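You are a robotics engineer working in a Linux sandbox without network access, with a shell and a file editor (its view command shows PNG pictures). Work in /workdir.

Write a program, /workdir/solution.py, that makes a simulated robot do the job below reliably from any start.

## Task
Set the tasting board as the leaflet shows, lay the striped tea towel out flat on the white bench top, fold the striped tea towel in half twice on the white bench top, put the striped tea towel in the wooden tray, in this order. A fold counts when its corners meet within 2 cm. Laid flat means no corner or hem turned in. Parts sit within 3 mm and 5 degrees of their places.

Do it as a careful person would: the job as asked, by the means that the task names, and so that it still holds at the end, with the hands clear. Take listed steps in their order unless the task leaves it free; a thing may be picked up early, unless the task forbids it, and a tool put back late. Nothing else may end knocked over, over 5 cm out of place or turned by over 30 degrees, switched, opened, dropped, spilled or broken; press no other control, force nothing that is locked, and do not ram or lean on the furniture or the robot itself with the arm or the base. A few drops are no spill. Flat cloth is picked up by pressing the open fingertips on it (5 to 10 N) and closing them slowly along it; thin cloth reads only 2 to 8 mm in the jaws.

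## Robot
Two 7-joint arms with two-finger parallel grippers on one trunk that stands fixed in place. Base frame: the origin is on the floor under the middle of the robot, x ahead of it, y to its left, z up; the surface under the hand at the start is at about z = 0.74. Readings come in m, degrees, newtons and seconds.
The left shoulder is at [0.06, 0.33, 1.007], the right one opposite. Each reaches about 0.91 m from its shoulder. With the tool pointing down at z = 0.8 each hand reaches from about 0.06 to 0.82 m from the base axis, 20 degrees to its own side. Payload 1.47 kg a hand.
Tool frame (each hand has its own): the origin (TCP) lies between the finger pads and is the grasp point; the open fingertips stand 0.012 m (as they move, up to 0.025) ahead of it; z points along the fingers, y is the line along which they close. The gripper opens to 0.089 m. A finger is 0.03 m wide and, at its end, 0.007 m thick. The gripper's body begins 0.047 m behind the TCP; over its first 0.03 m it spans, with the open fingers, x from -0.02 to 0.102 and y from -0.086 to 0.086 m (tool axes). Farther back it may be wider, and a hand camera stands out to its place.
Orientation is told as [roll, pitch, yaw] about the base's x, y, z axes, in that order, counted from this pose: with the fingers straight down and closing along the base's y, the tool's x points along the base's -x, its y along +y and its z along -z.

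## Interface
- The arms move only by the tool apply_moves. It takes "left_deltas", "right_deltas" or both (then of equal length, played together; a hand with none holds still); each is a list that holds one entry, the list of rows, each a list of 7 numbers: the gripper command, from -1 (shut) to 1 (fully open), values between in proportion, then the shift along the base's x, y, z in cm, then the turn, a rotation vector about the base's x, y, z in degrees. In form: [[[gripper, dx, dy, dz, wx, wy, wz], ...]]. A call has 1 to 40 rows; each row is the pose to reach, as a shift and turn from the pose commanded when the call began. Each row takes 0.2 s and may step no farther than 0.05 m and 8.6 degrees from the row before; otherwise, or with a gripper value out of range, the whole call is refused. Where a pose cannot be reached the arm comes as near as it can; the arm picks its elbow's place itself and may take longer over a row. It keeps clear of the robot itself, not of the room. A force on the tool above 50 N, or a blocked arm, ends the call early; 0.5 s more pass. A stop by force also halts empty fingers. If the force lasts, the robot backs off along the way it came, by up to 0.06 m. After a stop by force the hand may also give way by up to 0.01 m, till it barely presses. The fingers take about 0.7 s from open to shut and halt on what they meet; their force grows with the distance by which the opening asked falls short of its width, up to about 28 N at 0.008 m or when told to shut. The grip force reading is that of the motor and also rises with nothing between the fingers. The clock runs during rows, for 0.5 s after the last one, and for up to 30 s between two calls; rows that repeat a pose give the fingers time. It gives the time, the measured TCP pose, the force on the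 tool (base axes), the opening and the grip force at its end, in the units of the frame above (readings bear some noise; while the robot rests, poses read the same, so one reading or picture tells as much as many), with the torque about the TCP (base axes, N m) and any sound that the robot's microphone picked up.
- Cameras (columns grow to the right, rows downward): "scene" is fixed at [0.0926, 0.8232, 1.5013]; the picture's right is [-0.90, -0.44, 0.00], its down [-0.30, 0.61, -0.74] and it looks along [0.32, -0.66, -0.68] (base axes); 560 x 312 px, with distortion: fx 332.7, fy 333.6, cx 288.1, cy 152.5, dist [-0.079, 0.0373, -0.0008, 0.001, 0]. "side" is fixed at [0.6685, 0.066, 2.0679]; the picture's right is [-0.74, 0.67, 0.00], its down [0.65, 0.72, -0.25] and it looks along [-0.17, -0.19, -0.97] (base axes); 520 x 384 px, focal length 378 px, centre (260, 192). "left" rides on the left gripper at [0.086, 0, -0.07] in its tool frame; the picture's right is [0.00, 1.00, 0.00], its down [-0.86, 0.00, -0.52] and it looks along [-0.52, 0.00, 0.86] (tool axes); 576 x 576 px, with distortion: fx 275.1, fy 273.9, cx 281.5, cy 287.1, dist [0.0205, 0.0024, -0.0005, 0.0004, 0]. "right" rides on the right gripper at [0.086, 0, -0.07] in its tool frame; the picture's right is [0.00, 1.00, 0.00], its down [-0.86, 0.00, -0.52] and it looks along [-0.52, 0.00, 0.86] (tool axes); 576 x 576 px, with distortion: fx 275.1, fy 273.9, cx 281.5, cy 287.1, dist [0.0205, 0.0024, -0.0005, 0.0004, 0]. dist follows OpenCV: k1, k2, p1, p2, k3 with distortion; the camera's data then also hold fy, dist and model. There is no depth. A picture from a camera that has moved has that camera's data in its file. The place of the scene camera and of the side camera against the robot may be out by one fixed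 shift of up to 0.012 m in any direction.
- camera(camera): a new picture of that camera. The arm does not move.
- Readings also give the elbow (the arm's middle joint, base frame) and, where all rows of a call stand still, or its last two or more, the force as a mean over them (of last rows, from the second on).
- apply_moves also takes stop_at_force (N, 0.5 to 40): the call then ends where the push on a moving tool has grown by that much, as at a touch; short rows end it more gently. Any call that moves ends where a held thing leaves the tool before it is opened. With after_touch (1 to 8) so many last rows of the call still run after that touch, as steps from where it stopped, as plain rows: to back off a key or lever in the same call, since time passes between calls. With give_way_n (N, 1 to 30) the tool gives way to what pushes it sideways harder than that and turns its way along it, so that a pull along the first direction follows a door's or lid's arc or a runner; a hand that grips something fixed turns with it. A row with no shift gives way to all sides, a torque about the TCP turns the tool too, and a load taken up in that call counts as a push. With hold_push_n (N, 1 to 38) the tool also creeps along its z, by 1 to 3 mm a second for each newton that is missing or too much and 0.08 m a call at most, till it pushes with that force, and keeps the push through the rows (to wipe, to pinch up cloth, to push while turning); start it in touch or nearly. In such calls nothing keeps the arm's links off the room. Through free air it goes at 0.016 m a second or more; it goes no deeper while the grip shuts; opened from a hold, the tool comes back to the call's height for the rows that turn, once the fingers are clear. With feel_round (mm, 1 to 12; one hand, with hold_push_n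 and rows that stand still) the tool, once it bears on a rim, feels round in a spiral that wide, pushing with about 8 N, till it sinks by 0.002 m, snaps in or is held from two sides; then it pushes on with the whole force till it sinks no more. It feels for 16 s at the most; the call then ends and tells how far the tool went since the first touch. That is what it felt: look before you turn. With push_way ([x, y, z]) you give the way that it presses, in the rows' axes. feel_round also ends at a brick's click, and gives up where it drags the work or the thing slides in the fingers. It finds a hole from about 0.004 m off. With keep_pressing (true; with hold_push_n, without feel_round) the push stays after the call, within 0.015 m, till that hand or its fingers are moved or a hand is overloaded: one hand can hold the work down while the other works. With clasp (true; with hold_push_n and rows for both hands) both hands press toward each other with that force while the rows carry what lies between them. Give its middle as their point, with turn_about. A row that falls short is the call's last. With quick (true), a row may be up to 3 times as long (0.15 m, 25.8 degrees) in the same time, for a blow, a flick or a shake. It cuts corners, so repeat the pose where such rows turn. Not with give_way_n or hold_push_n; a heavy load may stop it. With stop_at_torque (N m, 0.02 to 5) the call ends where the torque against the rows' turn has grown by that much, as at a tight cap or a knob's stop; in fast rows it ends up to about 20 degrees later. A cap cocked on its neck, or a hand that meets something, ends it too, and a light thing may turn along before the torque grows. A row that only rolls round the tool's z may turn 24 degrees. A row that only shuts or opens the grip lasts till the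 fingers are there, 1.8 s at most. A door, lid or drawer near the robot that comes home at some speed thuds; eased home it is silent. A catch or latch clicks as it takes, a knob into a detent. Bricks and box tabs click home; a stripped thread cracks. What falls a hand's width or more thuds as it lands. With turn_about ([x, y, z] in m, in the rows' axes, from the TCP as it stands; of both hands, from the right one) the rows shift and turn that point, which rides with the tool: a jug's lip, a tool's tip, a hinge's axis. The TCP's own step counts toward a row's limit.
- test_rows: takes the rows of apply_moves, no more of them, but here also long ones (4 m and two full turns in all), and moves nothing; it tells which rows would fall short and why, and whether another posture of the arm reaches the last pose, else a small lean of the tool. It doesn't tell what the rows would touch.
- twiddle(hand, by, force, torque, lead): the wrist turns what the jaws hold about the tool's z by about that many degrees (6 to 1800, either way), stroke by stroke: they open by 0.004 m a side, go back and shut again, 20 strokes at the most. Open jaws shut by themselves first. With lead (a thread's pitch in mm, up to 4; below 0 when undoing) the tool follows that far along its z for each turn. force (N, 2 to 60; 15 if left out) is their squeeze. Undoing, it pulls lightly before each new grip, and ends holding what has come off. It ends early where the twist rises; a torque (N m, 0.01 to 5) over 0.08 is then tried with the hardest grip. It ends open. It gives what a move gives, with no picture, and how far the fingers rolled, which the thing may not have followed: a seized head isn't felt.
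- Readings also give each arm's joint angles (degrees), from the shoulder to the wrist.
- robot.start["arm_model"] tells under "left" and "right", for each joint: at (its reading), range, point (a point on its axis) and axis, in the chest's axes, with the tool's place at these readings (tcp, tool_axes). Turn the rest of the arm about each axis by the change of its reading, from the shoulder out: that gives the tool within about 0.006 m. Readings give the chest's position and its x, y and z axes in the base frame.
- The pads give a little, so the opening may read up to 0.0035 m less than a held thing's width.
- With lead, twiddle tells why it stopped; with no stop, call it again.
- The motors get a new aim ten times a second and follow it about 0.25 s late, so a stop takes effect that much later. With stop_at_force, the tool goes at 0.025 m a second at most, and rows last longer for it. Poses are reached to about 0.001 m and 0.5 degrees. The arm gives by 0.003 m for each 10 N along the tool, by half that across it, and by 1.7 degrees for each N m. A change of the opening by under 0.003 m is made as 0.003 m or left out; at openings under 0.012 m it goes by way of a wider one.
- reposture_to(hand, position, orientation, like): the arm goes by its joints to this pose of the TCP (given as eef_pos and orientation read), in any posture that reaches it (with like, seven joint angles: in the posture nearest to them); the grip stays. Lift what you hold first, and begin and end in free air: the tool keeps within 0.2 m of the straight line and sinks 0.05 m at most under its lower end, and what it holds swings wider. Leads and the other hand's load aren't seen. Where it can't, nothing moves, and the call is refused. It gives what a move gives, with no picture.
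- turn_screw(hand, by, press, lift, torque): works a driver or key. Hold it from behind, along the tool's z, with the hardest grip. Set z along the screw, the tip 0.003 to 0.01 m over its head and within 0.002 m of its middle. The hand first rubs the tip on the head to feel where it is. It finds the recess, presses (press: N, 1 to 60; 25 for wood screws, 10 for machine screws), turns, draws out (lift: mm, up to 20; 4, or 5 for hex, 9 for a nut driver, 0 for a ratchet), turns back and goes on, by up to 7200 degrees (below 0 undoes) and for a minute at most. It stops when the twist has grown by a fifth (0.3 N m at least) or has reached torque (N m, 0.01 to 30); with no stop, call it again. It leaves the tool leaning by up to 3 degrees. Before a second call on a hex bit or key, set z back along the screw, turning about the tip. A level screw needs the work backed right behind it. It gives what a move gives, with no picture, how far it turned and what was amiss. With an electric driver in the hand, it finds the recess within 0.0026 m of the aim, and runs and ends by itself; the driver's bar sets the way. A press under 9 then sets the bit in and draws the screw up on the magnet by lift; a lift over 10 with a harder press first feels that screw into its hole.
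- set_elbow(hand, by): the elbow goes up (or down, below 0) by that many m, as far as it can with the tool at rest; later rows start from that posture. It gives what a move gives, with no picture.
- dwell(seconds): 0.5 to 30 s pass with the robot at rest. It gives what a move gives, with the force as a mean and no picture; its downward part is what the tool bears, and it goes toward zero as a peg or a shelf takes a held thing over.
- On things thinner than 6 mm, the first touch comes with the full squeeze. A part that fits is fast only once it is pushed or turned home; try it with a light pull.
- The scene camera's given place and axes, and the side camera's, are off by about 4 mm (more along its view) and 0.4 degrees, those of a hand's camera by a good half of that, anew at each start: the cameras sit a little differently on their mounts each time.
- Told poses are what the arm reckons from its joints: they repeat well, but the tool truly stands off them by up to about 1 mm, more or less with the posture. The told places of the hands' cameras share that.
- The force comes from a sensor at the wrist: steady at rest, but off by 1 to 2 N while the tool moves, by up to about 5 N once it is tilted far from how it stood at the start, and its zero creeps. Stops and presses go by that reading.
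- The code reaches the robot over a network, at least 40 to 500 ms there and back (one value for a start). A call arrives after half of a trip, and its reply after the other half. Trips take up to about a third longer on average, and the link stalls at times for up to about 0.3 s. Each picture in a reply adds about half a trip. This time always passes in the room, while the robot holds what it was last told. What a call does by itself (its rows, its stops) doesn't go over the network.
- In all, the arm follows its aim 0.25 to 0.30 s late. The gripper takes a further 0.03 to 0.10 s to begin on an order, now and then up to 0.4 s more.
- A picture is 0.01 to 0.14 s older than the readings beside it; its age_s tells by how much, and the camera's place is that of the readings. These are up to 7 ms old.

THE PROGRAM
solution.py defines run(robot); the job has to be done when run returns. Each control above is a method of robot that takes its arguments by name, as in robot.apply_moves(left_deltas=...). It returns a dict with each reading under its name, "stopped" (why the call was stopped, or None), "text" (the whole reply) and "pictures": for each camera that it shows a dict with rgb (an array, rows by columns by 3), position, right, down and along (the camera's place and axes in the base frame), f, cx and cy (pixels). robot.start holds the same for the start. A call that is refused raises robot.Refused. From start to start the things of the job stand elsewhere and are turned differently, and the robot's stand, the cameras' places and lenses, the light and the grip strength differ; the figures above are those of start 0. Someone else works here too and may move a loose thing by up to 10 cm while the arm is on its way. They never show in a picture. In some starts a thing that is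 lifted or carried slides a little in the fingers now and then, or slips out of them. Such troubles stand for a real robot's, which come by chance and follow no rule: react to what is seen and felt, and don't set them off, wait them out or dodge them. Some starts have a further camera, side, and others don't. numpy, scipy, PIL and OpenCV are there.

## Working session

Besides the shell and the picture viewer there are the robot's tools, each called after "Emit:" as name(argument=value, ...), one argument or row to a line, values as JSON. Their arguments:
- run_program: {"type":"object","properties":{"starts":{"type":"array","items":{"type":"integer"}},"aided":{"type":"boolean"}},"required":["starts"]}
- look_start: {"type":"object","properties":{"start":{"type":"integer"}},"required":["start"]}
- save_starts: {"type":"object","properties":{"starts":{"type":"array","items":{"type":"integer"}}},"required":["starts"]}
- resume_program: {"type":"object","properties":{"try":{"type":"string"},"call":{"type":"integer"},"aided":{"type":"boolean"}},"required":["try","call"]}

Start 0 reads:
clock: 0.0
left_eef_pos: [0.383, 0.0827, 1.0639]
left_orientation: [0.0, 0.0, 0.0]
left_force: [0.0, 0.0, 0.0]
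left_ft_torque: [0.0, 0.0, 0.0]
left_finger_gap: 0.0889
left_gripper_force: 0.2
left_joint angles: [42.0, -14.2, -4.0, 115.8, -1.0, 78.4, -141.6]
left_elbow: [0.0469, 0.3469, 1.304]
right_eef_pos: [0.3889, -0.2513, 1.0652]
right_orientation: [0.0, 0.0, 0.0]
right_force: [0.0, 0.0, 0.0]
right_ft_torque: [0.0, 0.0, 0.0]
right_finger_gap: 0.0889
right_gripper_force: 0.0
right_joint angles: [74.2, -41.9, -42.2, 125.2, -26.7, 88.6, -139.1]
right_elbow: [0.048, -0.5, 1.2512]
chest position: [-0.0002, -0.0001, 1.007]
chest axes: [[1.0, -0.0002, 0.0], [0.0002, 1.0, 0.0], [0.0, 0.0, 1.0]]
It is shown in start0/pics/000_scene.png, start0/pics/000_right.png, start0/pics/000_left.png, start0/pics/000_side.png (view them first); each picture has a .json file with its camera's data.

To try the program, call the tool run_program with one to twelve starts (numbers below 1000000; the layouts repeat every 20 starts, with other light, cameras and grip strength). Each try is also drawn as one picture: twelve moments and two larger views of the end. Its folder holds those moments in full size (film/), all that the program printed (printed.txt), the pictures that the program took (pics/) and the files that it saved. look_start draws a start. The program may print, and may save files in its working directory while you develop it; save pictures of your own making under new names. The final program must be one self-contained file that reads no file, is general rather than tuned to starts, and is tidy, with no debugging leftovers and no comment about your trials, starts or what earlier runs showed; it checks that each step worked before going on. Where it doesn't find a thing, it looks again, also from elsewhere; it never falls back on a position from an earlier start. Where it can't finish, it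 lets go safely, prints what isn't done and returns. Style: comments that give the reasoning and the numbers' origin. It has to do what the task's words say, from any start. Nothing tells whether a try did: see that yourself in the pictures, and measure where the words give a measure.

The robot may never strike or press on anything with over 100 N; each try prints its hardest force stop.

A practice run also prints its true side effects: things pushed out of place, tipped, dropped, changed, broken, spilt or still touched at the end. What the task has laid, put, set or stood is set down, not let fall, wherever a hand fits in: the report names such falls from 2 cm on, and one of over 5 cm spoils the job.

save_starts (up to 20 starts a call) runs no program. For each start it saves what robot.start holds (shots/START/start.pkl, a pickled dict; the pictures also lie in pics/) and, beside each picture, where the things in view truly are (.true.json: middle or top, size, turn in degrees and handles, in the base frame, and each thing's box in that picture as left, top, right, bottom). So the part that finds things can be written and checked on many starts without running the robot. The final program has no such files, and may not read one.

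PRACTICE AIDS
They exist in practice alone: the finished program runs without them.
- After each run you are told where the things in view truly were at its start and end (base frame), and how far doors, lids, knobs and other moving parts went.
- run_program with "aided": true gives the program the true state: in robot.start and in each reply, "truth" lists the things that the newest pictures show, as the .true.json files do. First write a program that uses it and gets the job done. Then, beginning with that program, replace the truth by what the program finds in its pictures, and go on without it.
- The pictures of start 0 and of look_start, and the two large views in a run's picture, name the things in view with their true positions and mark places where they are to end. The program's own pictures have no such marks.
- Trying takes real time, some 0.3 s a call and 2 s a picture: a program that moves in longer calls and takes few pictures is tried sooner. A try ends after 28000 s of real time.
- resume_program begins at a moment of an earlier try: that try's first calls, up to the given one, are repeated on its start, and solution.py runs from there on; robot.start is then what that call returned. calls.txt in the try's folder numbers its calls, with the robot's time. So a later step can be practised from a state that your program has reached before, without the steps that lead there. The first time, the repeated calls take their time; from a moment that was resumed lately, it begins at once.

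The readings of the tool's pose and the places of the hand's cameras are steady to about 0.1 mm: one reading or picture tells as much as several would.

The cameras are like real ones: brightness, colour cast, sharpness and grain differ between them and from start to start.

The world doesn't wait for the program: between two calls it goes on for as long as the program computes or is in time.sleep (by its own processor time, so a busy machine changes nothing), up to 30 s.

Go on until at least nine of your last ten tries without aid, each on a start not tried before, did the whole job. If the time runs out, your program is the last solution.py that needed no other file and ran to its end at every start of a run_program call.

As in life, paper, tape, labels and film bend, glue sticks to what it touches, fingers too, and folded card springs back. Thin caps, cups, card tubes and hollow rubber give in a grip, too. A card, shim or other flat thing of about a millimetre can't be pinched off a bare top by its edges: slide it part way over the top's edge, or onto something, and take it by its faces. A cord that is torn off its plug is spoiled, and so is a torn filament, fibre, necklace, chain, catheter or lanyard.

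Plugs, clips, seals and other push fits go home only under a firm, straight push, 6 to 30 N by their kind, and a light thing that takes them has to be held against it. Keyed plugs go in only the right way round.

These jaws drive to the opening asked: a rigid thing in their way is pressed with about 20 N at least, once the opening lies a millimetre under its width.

```bash
cd /workdir; ls -laR . | head -50; nproc; free -g; python3 -c "import cv2, scipy, numpy; print(cv2.__version__, scipy.__version__, numpy.__version__)"; python3 --version
```

```text
.:
total 16
drwxr-xr-x  4 agent agent 4096 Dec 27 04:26 .
drwxr-xr-x 22 root  root  4096 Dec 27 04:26 ..
drwxr-xr-x  2 agent agent 4096 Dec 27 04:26 pics
drwxr-xr-x  3 agent agent 4096 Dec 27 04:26 start0

./pics:
total 8
drwxr-xr-x 2 agent agent 4096 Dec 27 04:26 .
drwxr-xr-x 4 agent agent 4096 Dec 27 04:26 ..

./start0:
total 12
drwxr-xr-x 3 agent agent 4096 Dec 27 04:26 .
drwxr-xr-x 4 agent agent 4096 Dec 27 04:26 ..
drwxr-xr-x 2 agent agent 4096 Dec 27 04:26 pics

./start0/pics:
total 1432
drwxr-xr-x 2 agent agent   4096 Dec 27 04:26 .
drwxr-xr-x 3 agent agent   4096 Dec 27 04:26 ..
-rw-r--r-- 1 agent agent    273 Jan  1  1970 000_left.json
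-rw-r--r-- 1 agent agent 467084 Jan  1  1970 000_left.png
-rw-r--r-- 1 agent agent    275 Jan  1  1970 000_right.json
-rw-r--r-- 1 agent agent 393876 Jan  1  1970 000_right.png
-rw-r--r-- 1 agent agent    274 Jan  1  1970 000_scene.json
-rw-r--r-- 1 agent agent 261328 Jan  1  1970 000_scene.png
-rw-r--r-- 1 agent agent    197 Jan  1  1970 000_side.json
-rw-r--r-- 1 agent agent 307544 Jan  1  1970 000_side.png
2
               total        used        free      shared  buff/cache   available
Mem:               3           0           3           0           0           3
Swap:              0           0           0
4.12.0 1.16.1 2.3.5
Python 3.13.15
```

View /workdir/start0/pics/000_scene.png

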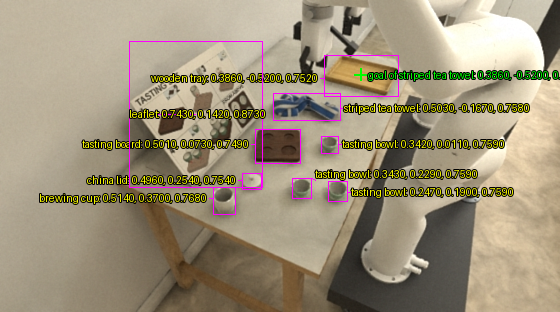

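View /workdir/start0/pics/000_right.png

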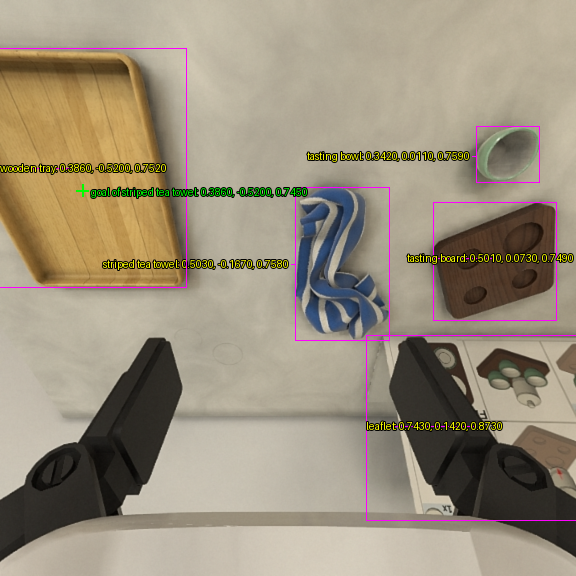

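View /workdir/start0/pics/000_left.png

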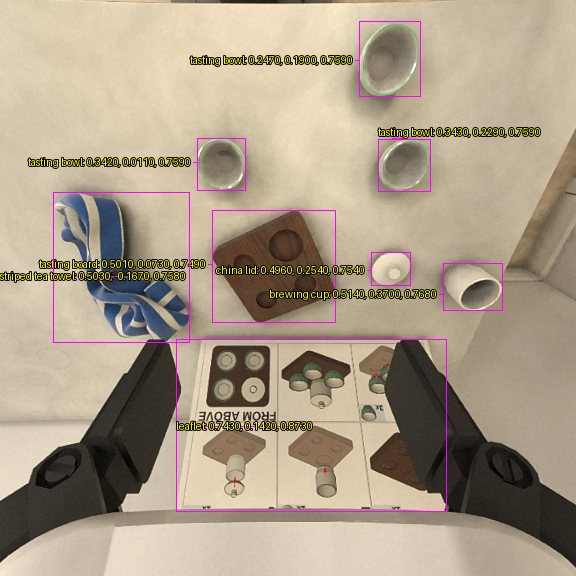

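View /workdir/start0/pics/000_side.png

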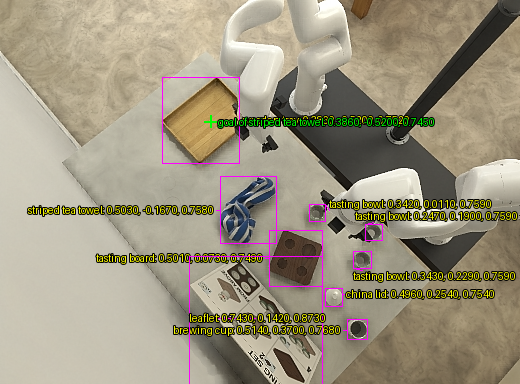

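Emit:
save_starts(
  starts=[0,1,2,3,4,5,6,7,8,9,10,11,12,13,14,15,16,17,18,19],
)

```text
shots/0: start.pkl, pics/000_scene.true.json, pics/000_right.true.json, pics/000_left.true.json, pics/000_side.true.json
shots/1: start.pkl, pics/000_scene.true.json, pics/000_right.true.json, pics/000_left.true.json, pics/000_side.true.json
shots/2: start.pkl, pics/000_scene.true.json, pics/000_right.true.json, pics/000_left.true.json, pics/000_side.true.json
shots/3: start.pkl, pics/000_scene.true.json, pics/000_right.true.json, pics/000_left.true.json, pics/000_side.true.json
shots/4: start.pkl, pics/000_scene.true.json, pics/000_right.true.json, pics/000_left.true.json, pics/000_side.true.json
shots/5: start.pkl, pics/000_scene.true.json, pics/000_right.true.json, pics/000_left.true.json, pics/000_side.true.json
shots/6: start.pkl, pics/000_scene.true.json, pics/000_right.true.json, pics/000_left.true.json, pics/000_side.true.json
shots/7: start.pkl, pics/000_scene.true.json, pics/000_right.true.json, pics/000_left.true.json, pics/000_side.true.json
shots/8: start.pkl, pics/000_scene.true.json, pics/000_right.true.json, pics/000_left.true.json, pics/000_side.true.json
shots/9: start.pkl, pics/000_scene.true.json, pics/000_right.true.json, pics/000_left.true.json, pics/000_side.true.json
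shots/10: start.pkl, pics/000_scene.true.json, pics/000_right.true.json, pics/000_left.true.json, pics/000_side.true.json
shots/11: start.pkl, pics/000_scene.true.json, pics/000_right.true.json, pics/000_left.true.json, pics/000_side.true.json
shots/12: start.pkl, pics/000_scene.true.json, pics/000_right.true.json, pics/000_left.true.json, pics/000_side.true.json
shots/13: start.pkl, pics/000_scene.true.json, pics/000_right.true.json, pics/000_left.true.json, pics/000_side.true.json
shots/14: start.pkl, pics/000_scene.true.json, pics/000_right.true.json, pics/000_left.true.json, pics/000_side.true.json
shots/15: start.pkl, pics/000_scene.true.json, pics/000_right.true.json, pics/000_left.true.json, pics/000_side.true.json
shots/16: start.pkl, pics/000_scene.true.json, pics/000_right.true.json, pics/000_left.true.json, pics/000_side.true.json
shots/17: start.pkl, pics/000_scene.true.json, pics/000_right.true.json, pics/000_left.true.json, pics/000_side.true.json
shots/18: start.pkl, pics/000_scene.true.json, pics/000_right.true.json, pics/000_left.true.json, pics/000_side.true.json
shots/19: start.pkl, pics/000_scene.true.json, pics/000_right.true.json, pics/000_left.true.json, pics/000_side.true.json
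```

```bash
cd /workdir; cat start0/pics/*.json
```

```text
{"position": [0.2965, 0.0823, 1.1344], "right": [-0.0013, 1.0, 0.0009], "down": [0.8563, 0.0006, 0.5164], "along": [0.5164, 0.0013, -0.8563], "f": 275.1, "cx": 281.5, "cy": 287.1, "fy": 273.9, "dist": [0.0205, 0.0024, -0.0005, 0.0004, 0], "model": "radial", "age_s": 0.014}{"position": [0.3032, -0.2511, 1.1348], "right": [-0.0003, 1.0, 0.0007], "down": [0.8562, -0.0001, 0.5166], "along": [0.5166, 0.0007, -0.8562], "f": 275.1, "cx": 281.5, "cy": 287.1, "fy": 273.9, "dist": [0.0205, 0.0024, -0.0005, 0.0004, 0], "model": "radial", "age_s": 0.029}{"position": [0.0926, 0.8232, 1.5013], "right": [-0.8977, -0.4405, 0.0], "down": [-0.2985, 0.6083, -0.7355], "along": [0.324, -0.6602, -0.6776], "f": 332.7, "cx": 288.1, "cy": 152.5, "fy": 333.6, "dist": [-0.079, 0.0373, -0.0008, 0.001, 0], "model": "radial", "age_s": 0.04}{"position": [0.6685, 0.066, 2.0679], "right": [-0.7401, 0.6725, 0.0], "down": [0.6506, 0.7159, -0.2534], "along": [-0.1704, -0.1875, -0.9674], "f": 378.1, "cx": 260.0, "cy": 192.0, "age_s": 0.095}
```

```bash
cd /workdir; ls shots/0 shots/0/pics; cat shots/0/pics/000_side.true.json; echo; cat shots/0/pics/000_left.true.json; python3 -c "
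import pickle
d=pickle.load(open('shots/0/start.pkl','rb'))
for k,v in d.items():
    if k=='pictures':
        for c,p in v.items(): print(c,{a:(b if a!='rgb' else b.shape) for a,b in p.items()})
    else: print(k,repr(v))
"
```

```text
shots/0:
pics
start.pkl

shots/0/pics:
000_left.json
000_left.png
000_left.true.json
000_right.json
000_right.png
000_right.true.json
000_scene.json
000_scene.png
000_scene.true.json
000_side.json
000_side.png
000_side.true.json
{"time_s": 0.0, "things": [{"name": "tasting board", "centre": [0.501, 0.073, 0.749], "size": [0.15, 0.148, 0.018], "yaw": 26.0, "tilt": 0, "foot_top_z": [0.74, 0.758], "box": [269, 230, 322, 286]}, {"name": "brewing cup", "centre": [0.514, 0.37, 0.768], "size": [0.057, 0.057, 0.056], "yaw": 99.0, "tilt": 0, "foot_top_z": [0.74, 0.796], "box": [347, 319, 367, 339]}, {"name": "china lid", "centre": [0.496, 0.254, 0.754], "size": [0.058, 0.058, 0.029], "yaw": 95.0, "tilt": 0, "foot_top_z": [0.74, 0.769], "box": [325, 288, 342, 306]}, {"name": "tasting bowl", "centre": [0.343, 0.229, 0.759], "size": [0.056, 0.055, 0.038], "yaw": -60.0, "tilt": 0, "foot_top_z": [0.74, 0.778], "box": [353, 251, 371, 268]}, {"name": "tasting bowl", "centre": [0.247, 0.19, 0.759], "size": [0.056, 0.055, 0.038], "yaw": -71.0, "tilt": 0, "foot_top_z": [0.74, 0.778], "box": [365, 224, 382, 240]}, {"name": "tasting bowl", "centre": [0.342, 0.011, 0.759], "size": [0.056, 0.055, 0.038], "yaw": 95.0, "tilt": 0, "foot_top_z": [0.74, 0.778], "box": [309, 204, 325, 221]}, {"name": "striped tea towel", "centre": [0.503, -0.167, 0.758], "corners": [[0.617, -0.179, 0.767], [0.583, -0.075, 0.763], [0.385, -0.156, 0.753], [0.397, -0.228, 0.749]], "top_z": 0.793, "own_corners": [[0.417, -0.168, 0.741], [0.482, -0.193, 0.741], [0.578, -0.112, 0.741], [0.514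, -0.115, 0.744]], "lies_open": 0.22, "box": [220, 176, 276, 243]}, {"name": "white bench top", "top": [0.546, -0.16, 0.74], "size": [1.18, 0.68], "yaw": -90.0}, {"name": "towel tray", "top": [0.386, -0.52, 0.745], "size": [0.213, 0.268], "yaw": -90.0}, {"name": "wooden tray", "centre": [0.386, -0.52, 0.752], "size": [0.225, 0.28, 0.025], "yaw": -90.0, "tilt": 0, "foot_top_z": [0.74, 0.765], "box": [162, 77, 239, 163]}, {"name": "leaflet", "centre": [0.743, 0.142, 0.873], "size": [0.42, 0.193, 0.265], "yaw": -90.0, "tilt": 0, "foot_top_z": [0.74, 1.005], "box": [189, 256, 322, 384]}]}
{"time_s": 0.0, "things": [{"name": "tasting board", "centre": [0.501, 0.073, 0.749], "size": [0.15, 0.148, 0.018], "yaw": 26.0, "tilt": 0, "foot_top_z": [0.74, 0.758], "box": [212, 210, 335, 322]}, {"name": "brewing cup", "centre": [0.514, 0.37, 0.768], "size": [0.057, 0.057, 0.056], "yaw": 99.0, "tilt": 0, "foot_top_z": [0.74, 0.796], "box": [443, 263, 502, 310]}, {"name": "china lid", "centre": [0.496, 0.254, 0.754], "size": [0.058, 0.058, 0.029], "yaw": 95.0, "tilt": 0, "foot_top_z": [0.74, 0.769], "box": [371, 252, 410, 285]}, {"name": "tasting bowl", "centre": [0.343, 0.229, 0.759], "size": [0.056, 0.055, 0.038], "yaw": -60.0, "tilt": 0, "foot_top_z": [0.74, 0.778], "box": [378, 139, 430, 191]}, {"name": "tasting bowl", "centre": [0.247, 0.19, 0.759], "size": [0.056, 0.055, 0.038], "yaw": -71.0, "tilt": 0, "foot_top_z": [0.74, 0.778], "box": [359, 21, 420, 96]}, {"name": "tasting bowl", "centre": [0.342, 0.011, 0.759], "size": [0.056, 0.055, 0.038], "yaw": 95.0, "tilt": 0, "foot_top_z": [0.74, 0.778], "box": [197, 138, 245, 190]}, {"name": "striped tea towel", "centre": [0.503, -0.167, 0.758], "corners": [[0.617, -0.179, 0.767], [0.583, -0.075, 0.763], [0.385, -0.156, 0.753], [0.397,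 -0.228, 0.749]], "top_z": 0.793, "own_corners": [[0.417, -0.168, 0.741], [0.482, -0.193, 0.741], [0.578, -0.112, 0.741], [0.514, -0.115, 0.744]], "lies_open": 0.22, "box": [53, 192, 189, 342]}, {"name": "white bench top", "top": [0.546, -0.16, 0.74], "size": [1.18, 0.68], "yaw": -90.0}, {"name": "towel tray", "top": [0.386, -0.52, 0.745], "size": [0.213, 0.268], "yaw": -90.0}, {"name": "wooden tray", "centre": [0.386, -0.52, 0.752], "size": [0.225, 0.28, 0.025], "yaw": -90.0, "tilt": 0, "foot_top_z": [0.74, 0.765]}, {"name": "leaflet", "centre": [0.743, 0.142, 0.873], "size": [0.42, 0.193, 0.265], "yaw": -90.0, "tilt": 0, "foot_top_z": [0.74, 1.005], "box": [176, 339, 446, 511]}]}stopped None
text 'clock: 0.0\nleft_eef_pos: [0.383, 0.0827, 1.0639]\nleft_orientation: [0.0, 0.0, 0.0]\nleft_force: [0.0, 0.0, 0.0]\nleft_ft_torque: [0.0, 0.0, 0.0]\nleft_finger_gap: 0.0889\nleft_gripper_force: 0.2\nleft_joint angles: [42.0, -14.2, -4.0, 115.8, -1.0, 78.4, -141.6]\nleft_elbow: [0.0469, 0.3469, 1.304]\nright_eef_pos: [0.3889, -0.2513, 1.0652]\nright_orientation: [0.0, 0.0, 0.0]\nright_force: [0.0, 0.0, 0.0]\nright_ft_torque: [0.0, 0.0, 0.0]\nright_finger_gap: 0.0889\nright_gripper_force: 0.0\nright_joint angles: [74.2, -41.9, -42.2, 125.2, -26.7, 88.6, -139.1]\nright_elbow: [0.048, -0.5, 1.2512]\nchest position: [-0.0002, -0.0001, 1.007]\nchest axes: [[1.0, -0.0002, 0.0], [0.0002, 1.0, 0.0], [0.0, 0.0, 1.0]]'
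clock 0.0
left_eef_pos [0.383, 0.0827, 1.0639]
left_orientation [0.0, 0.0, 0.0]
left_force [0.0, 0.0, 0.0]
left_ft_torque [0.0, 0.0, 0.0]
left_finger_gap 0.0889
left_gripper_force 0.2
left_joint angles [42.0, -14.2, -4.0, 115.8, -1.0, 78.4, -141.6]
left_elbow [0.0469, 0.3469, 1.304]
right_eef_pos [0.3889, -0.2513, 1.0652]
right_orientation [0.0, 0.0, 0.0]
right_force [0.0, 0.0, 0.0]
right_ft_torque [0.0, 0.0, 0.0]
right_finger_gap 0.0889
right_gripper_force 0.0
right_joint angles [74.2, -41.9, -42.2, 125.2, -26.7, 88.6, -139.1]
right_elbow [0.048, -0.5, 1.2512]
chest position [-0.0002, -0.0001, 1.007]
chest axes [[1.0, -0.0002, 0.0], [0.0002, 1.0, 0.0], [0.0, 0.0, 1.0]]
scene {'position': array([0.0926, 0.8232, 1.5013]), 'right': array([-0.8977, -0.4405,  0.    ]), 'down': array([-0.2985,  0.6083, -0.7355]), 'along': array([ 0.324 , -0.6602, -0.6776]), 'f': 332.7, 'cx': 288.1, 'cy': 152.5, 'fy': 333.6, 'dist': array([-0.079 ,  0.0373, -0.0008,  0.001 ,  0.    ]), 'model': 'radial', 'age_s': 0.04, 'rgb': (312, 560, 3)}
right {'position': array([ 0.3032, -0.2511,  1.1348]), 'right': array([-3.e-04,  1.e+00,  7.e-04]), 'down': array([ 8.562e-01, -1.000e-04,  5.166e-01]), 'along': array([ 5.166e-01,  7.000e-04, -8.562e-01]), 'f': 275.1, 'cx': 281.5, 'cy': 287.1, 'fy': 273.9, 'dist': array([ 0.0205,  0.0024, -0.0005,  0.0004,  0.    ]), 'model': 'radial', 'age_s': 0.029, 'rgb': (576, 576, 3)}
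left {'position': array([0.2965, 0.0823, 1.1344]), 'right': array([-1.3e-03,  1.0e+00,  9.0e-04]), 'down': array([8.563e-01, 6.000e-04, 5.164e-01]), 'along': array([ 0.5164,  0.0013, -0.8563]), 'f': 275.1, 'cx': 281.5, 'cy': 287.1, 'fy': 273.9, 'dist': array([ 0.0205,  0.0024, -0.0005,  0.0004,  0.    ]), 'model': 'radial', 'age_s': 0.014, 'rgb': (576, 576, 3)}
side {'position': array([0.6685, 0.066 , 2.0679]), 'right': array([-0.7401,  0.6725,  0.    ]), 'down': array([ 0.6506,  0.7159, -0.2534]), 'along': array([-0.1704, -0.1875, -0.9674]), 'f': 378.1, 'cx': 260.0, 'cy': 192.0, 'age_s': 0.095, 'rgb': (384, 520, 3)}
arm_model {'left': {'at': [42.02, -14.16, -3.99, 115.76, -1.03, 78.36, -141.63], 'range': [[-175.0, 175.0], [-116.0, 118.0], [-175.0, 175.0], [-3.0, 181.0], [-175.0, 175.0], [-95.0, 178.0], [-175.0, 175.0]], 'point': [[0.06, 0.33, 0.0], [0.06, 0.33, 0.0], [0.0068, 0.378, 0.2841], [0.0469, 0.3467, 0.2969], [0.3231, 0.1299, 0.3037], [0.3231, 0.1299, 0.3037], [0.3827, 0.0828, 0.2067]], 'axis': [[0.0, 0.0, -1.0], [0.6694, 0.7429, 0.0], [0.1817, -0.1637, -0.9696], [0.6177, 0.7862, -0.017], [-0.7681, 0.6078, 0.2017], [0.6206, 0.7841, 0.0005], [-0.0004, -0.0004, 1.0]], 'slides': [False, False, False, False, False, False, False], 'tcp': [0.3828, 0.0828, 0.0569], 'tool_axes': [[-1.0, -0.0002, -0.0004], [-0.0002, 1.0, 0.0004], [0.0004, 0.0004, -1.0]]}, 'right': {'at': [74.22, -41.91, -42.18, 125.17, -26.67, 88.61, -139.05], 'range': [[-175.0, 175.0], [-116.0, 118.0], [-175.0, 175.0], [-3.0, 181.0], [-175.0, 175.0], [-95.0, 178.0], [-175.0, 175.0]], 'point': [[0.06, -0.33, 0.0], [0.06, -0.33, 0.0], [0.0068, -0.5183, 0.218], [0.0486, -0.5001, 0.244], [0.3313, -0.301, 0.3051], [0.3313, -0.301, 0.3051], [0.3888, -0.2512, 0.2081]], 'axis': [[0.0, 0.0, 1.0], [-0.9623, 0.272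, 0.0], [-0.1817, -0.6428, 0.7442], [-0.5773, 0.6824, 0.4485], [0.7554, 0.6548, -0.024], [-0.655, 0.7556, -0.0002], [0.0004, 0.0, -1.0]], 'slides': [False, False, False, False, False, False, False], 'tcp': [0.3888, -0.2512, 0.0583], 'tool_axes': [[-1.0, 0.0004, -0.0004], [0.0004, 1.0, 0.0], [0.0004, 0.0, -1.0]]}}
```

```bash
cd /workdir; mkdir -p dev v; cat > dev/ov.py <<'E'
import pickle,json,numpy as np,cv2
ims=[];
for s in range(20):
    d=pickle.load(open(f'shots/{s}/start.pkl','rb'))
    T={}
    import glob
    things=[]
    for f in sorted(glob.glob(f'shots/{s}/pics/*.true.json')):
        for t in json.load(open(f))['things']:
            key=(t['name'],str(t.get('centre',t.get('top'))))
            if key not in T: T[key]=t
    print('== start',s,list(d['pictures']),d['left_eef_pos'],d['right_eef_pos'],d['chest position'], d['pictures']['scene']['position'], d['pictures']['left']['f'],d['pictures']['left']['rgb'].shape)
    for k,t in T.items():
        print('   ',t['name'],t.get('centre',t.get('top')),t.get('size'),t.get('yaw'),t.get('lies_open',''))
E
python3 dev/ov.py | head -150
```

```text
== start 0 ['scene', 'right', 'left', 'side'] [0.383, 0.0827, 1.0639] [0.3889, -0.2513, 1.0652] [-0.0002, -0.0001, 1.007] [0.0926 0.8232 1.5013] 275.1 (576, 576, 3)
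    tasting board [0.501, 0.073, 0.749] [0.15, 0.148, 0.018] 26.0 
    brewing cup [0.514, 0.37, 0.768] [0.057, 0.057, 0.056] 99.0 
    china lid [0.496, 0.254, 0.754] [0.058, 0.058, 0.029] 95.0 
    tasting bowl [0.343, 0.229, 0.759] [0.056, 0.055, 0.038] -60.0 
    tasting bowl [0.247, 0.19, 0.759] [0.056, 0.055, 0.038] -71.0 
    tasting bowl [0.342, 0.011, 0.759] [0.056, 0.055, 0.038] 95.0 
    striped tea towel [0.503, -0.167, 0.758] None None 0.22
    white bench top [0.546, -0.16, 0.74] [1.18, 0.68] -90.0 
    towel tray [0.386, -0.52, 0.745] [0.213, 0.268] -90.0 
    wooden tray [0.386, -0.52, 0.752] [0.225, 0.28, 0.025] -90.0 
    leaflet [0.743, 0.142, 0.873] [0.42, 0.193, 0.265] -90.0 
== start 1 ['scene', 'right', 'left', 'side'] [0.435, 0.1573, 1.0621] [0.3987, -0.2355, 1.0719] [-0.0001, 0.0, 1.0069] [0.6654 0.8269 2.0564] 275.1 (576, 576, 3)
    tasting board [0.505, 0.132, 0.749] [0.15, 0.148, 0.018] -46.0 
    brewing cup [0.336, 0.132, 0.768] [0.057, 0.057, 0.056] 135.0 
    china lid [0.234, 0.358, 0.754] [0.058, 0.058, 0.029] -179.0 
    tasting bowl [0.438, 0.343, 0.759] [0.056, 0.055, 0.038] 151.0 
    tasting bowl [0.344, 0.368, 0.759] [0.056, 0.055, 0.038] 130.0 
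    tasting bowl [0.338, 0.269, 0.759] [0.056, 0.055, 0.038] -158.0 
    striped tea towel [0.433, -0.199, 0.756] None None 0.24
    white bench top [0.546, -0.16, 0.74] [1.18, 0.68] -90.0 
    towel tray [0.386, -0.52, 0.745] [0.213, 0.268] -90.0 
    leaflet [0.742, 0.129, 0.873] [0.42, 0.193, 0.265] -88.0 
    wooden tray [0.386, -0.52, 0.752] [0.225, 0.28, 0.025] -90.0 
== start 2 ['scene', 'right', 'left', 'side'] [0.4207, 0.1935, 1.0853] [0.4416, -0.1392, 1.0293] [-0.0001, 0.0001, 1.007] [0.6053 0.6303 1.8806] 275.1 (576, 576, 3)
    tasting board [0.524, 0.218, 0.749] [0.15, 0.148, 0.018] 111.0 
    brewing cup [0.6, 0.39, 0.768] [0.057, 0.057, 0.056] -112.0 
    china lid [0.47, 0.443, 0.754] [0.058, 0.058, 0.029] 97.0 
    tasting bowl [0.287, 0.215, 0.759] [0.056, 0.055, 0.038] -52.0 
    tasting bowl [0.314, 0.353, 0.759] [0.056, 0.055, 0.038] -100.0 
    tasting bowl [0.309, 0.104, 0.759] [0.056, 0.055, 0.038] 147.0 
    striped tea towel [0.501, -0.055, 0.759] None None 0.24
    white bench top [0.596, -0.06, 0.74] [1.18, 0.68] -90.0 
    towel tray [0.436, -0.42, 0.745] [0.213, 0.268] -90.0 
    wooden tray [0.436, -0.42, 0.752] [0.225, 0.28, 0.025] -90.0 
    leaflet [0.781, 0.266, 0.873] [0.42, 0.193, 0.265] -91.0 
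== start 3 ['scene', 'right', 'left', 'side'] [0.4288, 0.174, 0.9986] [0.4242, -0.1853, 1.0455] [-0.0, -0.0001, 1.0069] [ 0.274  -1.1355  1.4714] 275.1 (576, 576, 3)
    tasting board [0.583, 0.112, 0.749] [0.15, 0.148, 0.018] 179.0 
    brewing cup [0.564, 0.255, 0.768] [0.057, 0.057, 0.056] 172.0 
    china lid [0.415, 0.252, 0.754] [0.058, 0.058, 0.029] 2.0 
    tasting bowl [0.383, -0.015, 0.759] [0.056, 0.055, 0.038] -121.0 
    tasting bowl [0.432, 0.157, 0.759] [0.056, 0.055, 0.038] 177.0 
    tasting bowl [0.25, 0.005, 0.759] [0.056, 0.055, 0.038] -81.0 
    striped tea towel [0.526, -0.081, 0.757] None None 0.23
    white bench top [0.596, -0.16, 0.74] [1.18, 0.68] -90.0 
    towel tray [0.436, -0.52, 0.745] [0.213, 0.268] -90.0 
    leaflet [0.799, 0.156, 0.873] [0.42, 0.193, 0.265] -95.0 
    wooden tray [0.436, -0.52, 0.752] [0.225, 0.28, 0.025] -90.0 
== start 4 ['scene', 'right', 'left', 'side'] [0.3891, 0.052, 1.09] [0.383, -0.26, 1.0591] [-0.0001, -0.0, 1.0071] [0.6008 0.7667 1.572 ] 275.1 (576, 576, 3)
    tasting board [0.512, -0.007, 0.749] [0.15, 0.148, 0.018] 179.0 
    brewing cup [0.446, 0.149, 0.768] [0.057, 0.057, 0.056] 73.0 
    china lid [0.458, 0.266, 0.754] [0.058, 0.058, 0.029] -172.0 
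    tasting bowl [0.335, -0.107, 0.759] [0.056, 0.055, 0.038] -127.0 
    tasting bowl [0.285, 0.079, 0.759] [0.056, 0.055, 0.038] 95.0 
    tasting bowl [0.278, 0.232, 0.759] [0.056, 0.055, 0.038] 101.0 
    striped tea towel [0.459, -0.218, 0.757] None None 0.24
    white bench top [0.546, -0.21, 0.74] [1.18, 0.68] -90.0 
    towel tray [0.386, -0.57, 0.745] [0.213, 0.268] -90.0 
    leaflet [0.729, 0.011, 0.873] [0.42, 0.193, 0.265] -91.0 
    wooden tray [0.386, -0.57, 0.752] [0.225, 0.28, 0.025] -90.0 
== start 5 ['scene', 'right', 'left', 'side'] [0.4409, 0.2838, 1.0046] [0.439, -0.1479, 1.0664] [0.0, 0.0001, 1.0071] [ 0.8973 -0.9517  2.1083] 275.1 (576, 576, 3)
    tasting board [0.651, 0.256, 0.749] [0.15, 0.148, 0.018] 151.0 
    brewing cup [0.492, 0.22, 0.768] [0.057, 0.057, 0.056] 170.0 
    china lid [0.42, 0.317, 0.754] [0.058, 0.058, 0.029] 108.0 
    tasting bowl [0.391, 0.201, 0.759] [0.056, 0.055, 0.038] 76.0 
    tasting bowl [0.686, 0.418, 0.759] [0.056, 0.055, 0.038] -22.0 
    tasting bowl [0.509, 0.432, 0.759] [0.056, 0.055, 0.038] 153.0 
    striped tea towel [0.548, -0.063, 0.76] None None 0.2
    white bench top [0.696, -0.06, 0.74] [1.18, 0.68] -90.0 
    towel tray [0.536, -0.42, 0.745] [0.213, 0.268] -90.0 
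    wooden tray [0.536, -0.42, 0.752] [0.225, 0.28, 0.025] -90.0 
== start 6 ['scene', 'right', 'left', 'side'] [0.4276, 0.1754, 1.039] [0.5056, -0.2504, 1.0033] [-0.0001, 0.0001, 1.0069] [0.2034 0.7071 1.5959] 275.1 (576, 576, 3)
    tasting board [0.634, 0.154, 0.749] [0.15, 0.148, 0.018] 50.0 
    brewing cup [0.446, -0.022, 0.768] [0.057, 0.057, 0.056] 6.0 
    china lid [0.618, 0.401, 0.754] [0.058, 0.058, 0.029] 2.0 
    tasting bowl [0.476, 0.177, 0.759] [0.056, 0.055, 0.038] 9.0 
    tasting bowl [0.706, 0.322, 0.759] [0.056, 0.055, 0.038] -54.0 
    tasting bowl [0.446, 0.303, 0.759] [0.056, 0.055, 0.038] 150.0 
    striped tea towel [0.633, -0.08, 0.758] None None 0.25
    white bench top [0.696, -0.11, 0.74] [1.18, 0.68] -90.0 
    towel tray [0.536, -0.47, 0.745] [0.213, 0.268] -90.0 
    wooden tray [0.536, -0.47, 0.752] [0.225, 0.28, 0.025] -90.0 
== start 7 ['scene', 'right', 'left', 'side'] [0.4436, 0.1322, 0.9946] [0.4237, -0.1844, 1.0782] [-0.0002, 0.0, 1.0071] [ 0.7609 -0.8831  1.7984] 275.1 (576, 576, 3)
    tasting board [0.532, 0.111, 0.749] [0.15, 0.148, 0.018] 23.0 
    brewing cup [0.356, 0.085, 0.768] [0.057, 0.057, 0.056] -133.0 
    china lid [0.376, 0.195, 0.754] [0.058, 0.058, 0.029] -92.0 
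    tasting bowl [0.425, 0.33, 0.759] [0.056, 0.055, 0.038] 64.0 
    tasting bowl [0.319, 0.298, 0.759] [0.056, 0.055, 0.038] 14.0 
    tasting bowl [0.263, -0.028, 0.759] [0.056, 0.055, 0.038] 39.0 
    striped tea towel [0.445, -0.172, 0.76] None None 0.25
    white bench top [0.546, -0.16, 0.74] [1.18, 0.68] -90.0 
    towel tray [0.386, -0.52, 0.745] [0.213, 0.268] -90.0 
    leaflet [0.76, 0.136, 0.873] [0.42, 0.193, 0.265] -89.0 
== start 8 ['scene', 'right', 'left', 'side'] [0.6073, 0.2269, 0.9808] [0.3734, -0.1193, 1.0886] [-0.0001, 0.0001, 1.007] [ 0.6584 -1.0211  1.6683] 275.1 (576, 576, 3)
    tasting board [0.524, 0.118, 0.749] [0.15, 0.148, 0.018] 106.0 
    brewing cup [0.497, 0.322, 0.768] [0.057, 0.057, 0.056] -82.0 
    china lid [0.433, 0.419, 0.754] [0.058, 0.058, 0.029] 178.0 
    tasting bowl [0.361, 0.05, 0.759] [0.056, 0.055, 0.038] -70.0 
    tasting bowl [0.383, 0.283, 0.759] [0.056, 0.055, 0.038] 55.0 
    tasting bowl [0.608, 0.324, 0.759] [0.056, 0.055, 0.038] -44.0 
    striped tea towel [0.513, -0.127, 0.759] None None 0.21
    white bench top [0.646, -0.11, 0.74] [1.18, 0.68] -90.0 
    towel tray [0.486, -0.47, 0.745] [0.213, 0.268] -90.0 
    leaflet [0.84, 0.258, 0.873] [0.42, 0.193, 0.265] -93.0 
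== start 9 ['scene', 'right', 'left', 'side'] [0.4057, 0.2226, 1.0882] [0.4206, -0.192, 1.0111] [0.0001, 0.0001, 1.0071] [0.3477 0.8528 1.4961] 275.1 (576, 576, 3)
    tasting board [0.669, 0.124, 0.749] [0.15, 0.148, 0.018] -179.0 
    brewing cup [0.614, 0.273, 0.768] [0.057, 0.057, 0.056] 154.0 
    china lid [0.581, 0.426, 0.754] [0.058, 0.058, 0.029] 150.0 
    tasting bowl [0.5, 0.229, 0.759] [0.056, 0.055, 0.038] -66.0 
    tasting bowl [0.512, 0.322, 0.759] [0.056, 0.055, 0.038] 120.0 
    tasting bowl [0.473, 0.136, 0.759] [0.056, 0.055, 0.038] -37.0 
    striped tea towel [0.608, -0.115, 0.758] None None 0.22
    white bench top [0.696, -0.11, 0.74] [1.18, 0.68] -90.0 
    towel tray [0.536, -0.47, 0.745] [0.213, 0.268] -90.0 
    wooden tray [0.536, -0.47, 0.752] [0.225, 0.28, 0.025] -90.0 
== start 10 ['scene', 'right', 'left', 'side'] [0.4323, 0.1667, 0.9946] [0.4164, -0.2026, 1.0295] [0.0001, 0.0001, 1.007] [0.5702 0.7102 1.7436] 275.1 (576, 576, 3)
    tasting board [0.507, 0.13, 0.749] [0.15, 0.148, 0.018] 41.0 
    brewing cup [0.547, 0.336, 0.768] [0.057, 0.057, 0.056] 107.0 
    china lid [0.453, 0.405, 0.754] [0.058, 0.058, 0.029] 104.0 
    tasting bowl [0.267, 0.035, 0.759] [0.056, 0.055, 0.038] -72.0 
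    tasting bowl [0.346, 0.282, 0.759] [0.056, 0.055, 0.038] 105.0 
    tasting bowl [0.331, 0.186, 0.759] [0.056, 0.055, 0.038] -143.0 
    striped tea towel [0.477, -0.116, 0.759] None None 0.21
    white bench top [0.546, -0.11, 0.74] [1.18, 0.68] -90.0 
    towel tray [0.386, -0.47, 0.745] [0.213, 0.268] -90.0 
    leaflet [0.781, 0.211, 0.873] [0.42, 0.193, 0.265] -90.0 
    wooden tray [0.386, -0.47, 0.752] [0.225, 0.28, 0.025] -90.0 
== start 11 ['scene', 'right', 'left', 'side'] [0.5126, 0.101, 0.99] [0.419, -0.1963, 1.0631] [-0.0001, 0.0001, 1.0071] [ 0.6363 -1.812   1.8972] 275.1 (576, 576, 3)
    tasting board [0.476, 0.075, 0.749] [0.15, 0.148, 0.018] 69.0 
    brewing cup [0.426, 0.249, 0.768] [0.057, 0.057, 0.056] -165.0 
    china lid [0.294, 0.354, 0.754] [0.058, 0.058, 0.029] 112.0 
    tasting bowl [0.55, 0.217, 0.759] [0.056, 0.055, 0.038] -93.0 
    tasting bowl [0.308, 0.215, 0.759] [0.056, 0.055, 0.038] 86.0 
    tasting bowl [0.332, 0.025, 0.759] [0.056, 0.055, 0.038] -89.0 
    striped tea towel [0.419, -0.139, 0.757] None None 0.24
    white bench top [0.546, -0.16, 0.74] [1.18, 0.68] -90.0 
    towel tray [0.386, -0.52, 0.745] [0.213, 0.268] -90.0 
    leaflet [0.771, 0.112, 0.873] [0.42, 0.193, 0.265] -92.0 
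== start 12 ['scene', 'right', 'left', 'side'] [0.426, 0.1808, 1.0714] [0.4229, -0.1872, 1.0045] [0.0, -0.0, 1.0069] [0.5773 0.8223 1.5747] 275.1 (576, 576, 3)
    tasting board [0.476, 0.222, 0.749] [0.15, 0.148, 0.018] -86.0 
    brewing cup [0.213, 0.172, 0.768] [0.057, 0.057, 0.056] -118.0 
    china lid [0.323, 0.121, 0.754] [0.058, 0.058, 0.029] -147.0 
    tasting bowl [0.564, 0.366, 0.759] [0.056, 0.055, 0.038] 5.0 
    tasting bowl [0.27, 0.348, 0.759] [0.056, 0.055, 0.038] -98.0 
    tasting bowl [0.369, 0.02, 0.759] [0.056, 0.055, 0.038] 91.0 
    striped tea towel [0.404, -0.147, 0.759] None None 0.22
    white bench top [0.546, -0.16, 0.74] [1.18, 0.68] -90.0 
    towel tray [0.386, -0.52, 0.745] [0.213, 0.268] -90.0 
    leaflet [0.773, 0.149, 0.873] [0.42, 0.193, 0.265] -90.0 
    wooden tray [0.386, -0.52, 0.752] [0.225, 0.28, 0.025] -90.0 Exception ignored on flushing sys.stdout:
BrokenPipeError: [Errno 32] Broken pipe
```

```bash
cd /workdir; python3 dev/ov.py | tail -n +151; cat > dev/mont.py <<'E'
import pickle,numpy as np,cv2,sys
def mont(ims,cols,size=None):
    if size: ims=[cv2.resize(i,size,interpolation=cv2.INTER_AREA) for i in ims]
    h=max(i.shape[0] for i in ims);w=max(i.shape[1] for i in ims)
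    rows=(len(ims)+cols-1)//cols
    o=np.zeros((rows*h,cols*w,3),np.uint8)
    for k,i in enumerate(ims):
        if i.ndim==2: i=np.dstack([i]*3)
        o[k//cols*h:k//cols*h+i.shape[0],k%cols*w:k%cols*w+i.shape[1]]=i
    return o
if __name__=='__main__':
  for cam,size in (('left',(384,384)),('right',(384,384)),('side',(390,288)),('scene',(420,234))):
    ims=[]
    for s in range(20):
        d=pickle.load(open(f'shots/{s}/start.pkl','rb'))
        if cam in d['pictures']:
            im=cv2.resize(d['pictures'][cam]['rgb'][...,::-1].copy(),size,interpolation=cv2.INTER_AREA)
            cv2.putText(im,str(s),(5,20),0,0.7,(0,0,255),2); ims.append(im)
    cv2.imwrite(f'v/all_{cam}.jpg',mont(ims,5 if cam!='scene' else 4))
E
python3 dev/mont.py
```

```text
== start 13 ['scene', 'right', 'left', 'side'] [0.3016, 0.6494, 1.0522] [0.4537, -0.0915, 1.0289] [-0.0001, 0.0, 1.007] [0.6397 1.0764 1.5071] 275.1 (576, 576, 3)
    tasting board [0.631, 0.199, 0.749] [0.15, 0.148, 0.018] -5.0 
    brewing cup [0.652, 0.419, 0.768] [0.057, 0.057, 0.056] 30.0 
    china lid [0.712, 0.511, 0.754] [0.058, 0.058, 0.029] -106.0 
    tasting bowl [0.485, 0.395, 0.759] [0.056, 0.055, 0.038] -62.0 
    tasting bowl [0.459, 0.487, 0.759] [0.056, 0.055, 0.038] -19.0 
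    tasting bowl [0.446, 0.115, 0.759] [0.056, 0.055, 0.038] -171.0 
    striped tea towel [0.6, -0.014, 0.757] None None 0.26
    white bench top [0.696, -0.01, 0.74] [1.18, 0.68] -90.0 
    towel tray [0.536, -0.37, 0.745] [0.213, 0.268] -90.0 
    wooden tray [0.536, -0.37, 0.752] [0.225, 0.28, 0.025] -90.0 
== start 14 ['scene', 'right', 'left', 'side'] [0.4357, 0.1561, 1.0643] [0.4298, -0.1711, 1.0746] [-0.0001, -0.0001, 1.0068] [0.8485 0.5246 1.8541] 275.1 (576, 576, 3)
    tasting board [0.574, 0.12, 0.749] [0.15, 0.148, 0.018] -62.0 
    brewing cup [0.542, 0.282, 0.768] [0.057, 0.057, 0.056] 51.0 
    china lid [0.384, 0.382, 0.754] [0.058, 0.058, 0.029] -15.0 
    tasting bowl [0.373, 0.283, 0.759] [0.056, 0.055, 0.038] 93.0 
    tasting bowl [0.666, 0.305, 0.759] [0.056, 0.055, 0.038] 22.0 
    tasting bowl [0.397, -0.005, 0.759] [0.056, 0.055, 0.038] -37.0 
    striped tea towel [0.534, -0.127, 0.759] None None 0.23
    white bench top [0.646, -0.11, 0.74] [1.18, 0.68] -90.0 
    towel tray [0.486, -0.47, 0.745] [0.213, 0.268] -90.0 
    wooden tray [0.486, -0.47, 0.752] [0.225, 0.28, 0.025] -90.0 
== start 15 ['scene', 'right', 'left', 'side'] [0.5404, 0.3479, 0.9844] [0.3823, -0.0828, 1.0729] [0.0002, 0.0, 1.0069] [ 0.7167 -0.9799  1.6108] 275.1 (576, 576, 3)
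    tasting board [0.61, 0.187, 0.749] [0.15, 0.148, 0.018] 64.0 
    brewing cup [0.451, 0.214, 0.768] [0.057, 0.057, 0.056] 50.0 
    china lid [0.477, 0.364, 0.754] [0.058, 0.058, 0.029] 170.0 
    tasting bowl [0.356, 0.258, 0.759] [0.056, 0.055, 0.038] -81.0 
    tasting bowl [0.622, 0.409, 0.759] [0.056, 0.055, 0.038] -82.0 
    tasting bowl [0.416, 0.097, 0.759] [0.056, 0.055, 0.038] 1.0 
    striped tea towel [0.547, -0.059, 0.758] None None 0.23
    white bench top [0.646, -0.06, 0.74] [1.18, 0.68] -90.0 
    towel tray [0.486, -0.42, 0.745] [0.213, 0.268] -90.0 
    leaflet [0.869, 0.231, 0.873] [0.42, 0.193, 0.265] -92.0 
== start 16 ['scene', 'right', 'left', 'side'] [0.4194, 0.1944, 1.0322] [0.4051, -0.223, 1.0453] [0.0001, 0.0001, 1.0068] [ 0.2014 -1.0062  1.5255] 275.1 (576, 576, 3)
    tasting board [0.664, 0.19, 0.749] [0.15, 0.148, 0.018] -94.0 
    brewing cup [0.501, 0.327, 0.768] [0.057, 0.057, 0.056] 172.0 
    china lid [0.704, 0.349, 0.754] [0.058, 0.058, 0.029] 131.0 
    tasting bowl [0.535, 0.245, 0.759] [0.056, 0.055, 0.038] -81.0 
    tasting bowl [0.493, 0.027, 0.759] [0.056, 0.055, 0.038] -93.0 
    tasting bowl [0.415, 0.299, 0.759] [0.056, 0.055, 0.038] 15.0 
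    striped tea towel [0.647, -0.098, 0.757] None None 0.24
    white bench top [0.696, -0.11, 0.74] [1.18, 0.68] -90.0 
    towel tray [0.536, -0.47, 0.745] [0.213, 0.268] -90.0 
    wooden tray [0.536, -0.47, 0.752] [0.225, 0.28, 0.025] -90.0 
== start 17 ['scene', 'right', 'left', 'side'] [0.4813, 0.2327, 0.9812] [0.4349, -0.159, 1.0681] [-0.0, -0.0001, 1.007] [ 0.8303 -0.9818  2.0883] 275.1 (576, 576, 3)
    tasting board [0.591, 0.163, 0.749] [0.15, 0.148, 0.018] -52.0 
    brewing cup [0.32, 0.247, 0.768] [0.057, 0.057, 0.056] 129.0 
    china lid [0.374, 0.398, 0.754] [0.058, 0.058, 0.029] -143.0 
    tasting bowl [0.568, 0.366, 0.759] [0.056, 0.055, 0.038] -45.0 
    tasting bowl [0.547, 0.469, 0.759] [0.056, 0.055, 0.038] 90.0 
    tasting bowl [0.402, 0.068, 0.759] [0.056, 0.055, 0.038] -79.0 
    striped tea towel [0.546, -0.079, 0.759] None None 0.22
    white bench top [0.646, -0.06, 0.74] [1.18, 0.68] -90.0 
    towel tray [0.486, -0.42, 0.745] [0.213, 0.268] -90.0 
    leaflet [0.858, 0.259, 0.873] [0.42, 0.193, 0.265] -89.0 
    wooden tray [0.486, -0.42, 0.752] [0.225, 0.28, 0.025] -90.0 
== start 18 ['scene', 'right', 'left', 'side'] [0.4345, 0.3105, 1.0483] [0.4333, -0.1629, 1.0505] [0.0001, 0.0002, 1.0071] [ 0.133  -0.0367  2.0094] 275.1 (576, 576, 3)
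    tasting board [0.503, 0.227, 0.749] [0.15, 0.148, 0.018] -136.0 
    brewing cup [0.421, 0.39, 0.768] [0.057, 0.057, 0.056] -24.0 
    china lid [0.303, 0.38, 0.754] [0.058, 0.058, 0.029] -175.0 
    tasting bowl [0.287, 0.04, 0.759] [0.056, 0.055, 0.038] -82.0 
    tasting bowl [0.589, 0.411, 0.759] [0.056, 0.055, 0.038] 178.0 
    tasting bowl [0.253, 0.223, 0.759] [0.056, 0.055, 0.038] -89.0 
    striped tea towel [0.394, -0.056, 0.755] None None 0.28
    white bench top [0.546, -0.06, 0.74] [1.18, 0.68] -90.0 
    towel tray [0.386, -0.42, 0.745] [0.213, 0.268] -90.0 
    wooden tray [0.386, -0.42, 0.752] [0.225, 0.28, 0.025] -90.0 
    leaflet [0.754, 0.171, 0.873] [0.42, 0.193, 0.265] -92.0 
== start 19 ['scene', 'right', 'left', 'side'] [0.4346, 0.1589, 1.0528] [0.4461, -0.242, 0.9826] [0.0001, 0.0, 1.0068] [ 0.7153 -0.9264  1.8192] 275.1 (576, 576, 3)
    tasting board [0.615, 0.078, 0.749] [0.15, 0.148, 0.018] -97.0 
    brewing cup [0.622, 0.325, 0.768] [0.057, 0.057, 0.056] -157.0 
    china lid [0.429, 0.086, 0.754] [0.058, 0.058, 0.029] -5.0 
    tasting bowl [0.535, 0.297, 0.759] [0.056, 0.055, 0.038] 84.0 
    tasting bowl [0.34, 0.216, 0.759] [0.056, 0.055, 0.038] -118.0 
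    tasting bowl [0.401, 0.007, 0.759] [0.056, 0.055, 0.038] -92.0 
    striped tea towel [0.562, -0.127, 0.757] None None 0.23
    white bench top [0.646, -0.16, 0.74] [1.18, 0.68] -90.0 
    towel tray [0.486, -0.52, 0.745] [0.213, 0.268] -90.0 
    wooden tray [0.486, -0.52, 0.752] [0.225, 0.28, 0.025] -90.0 
```

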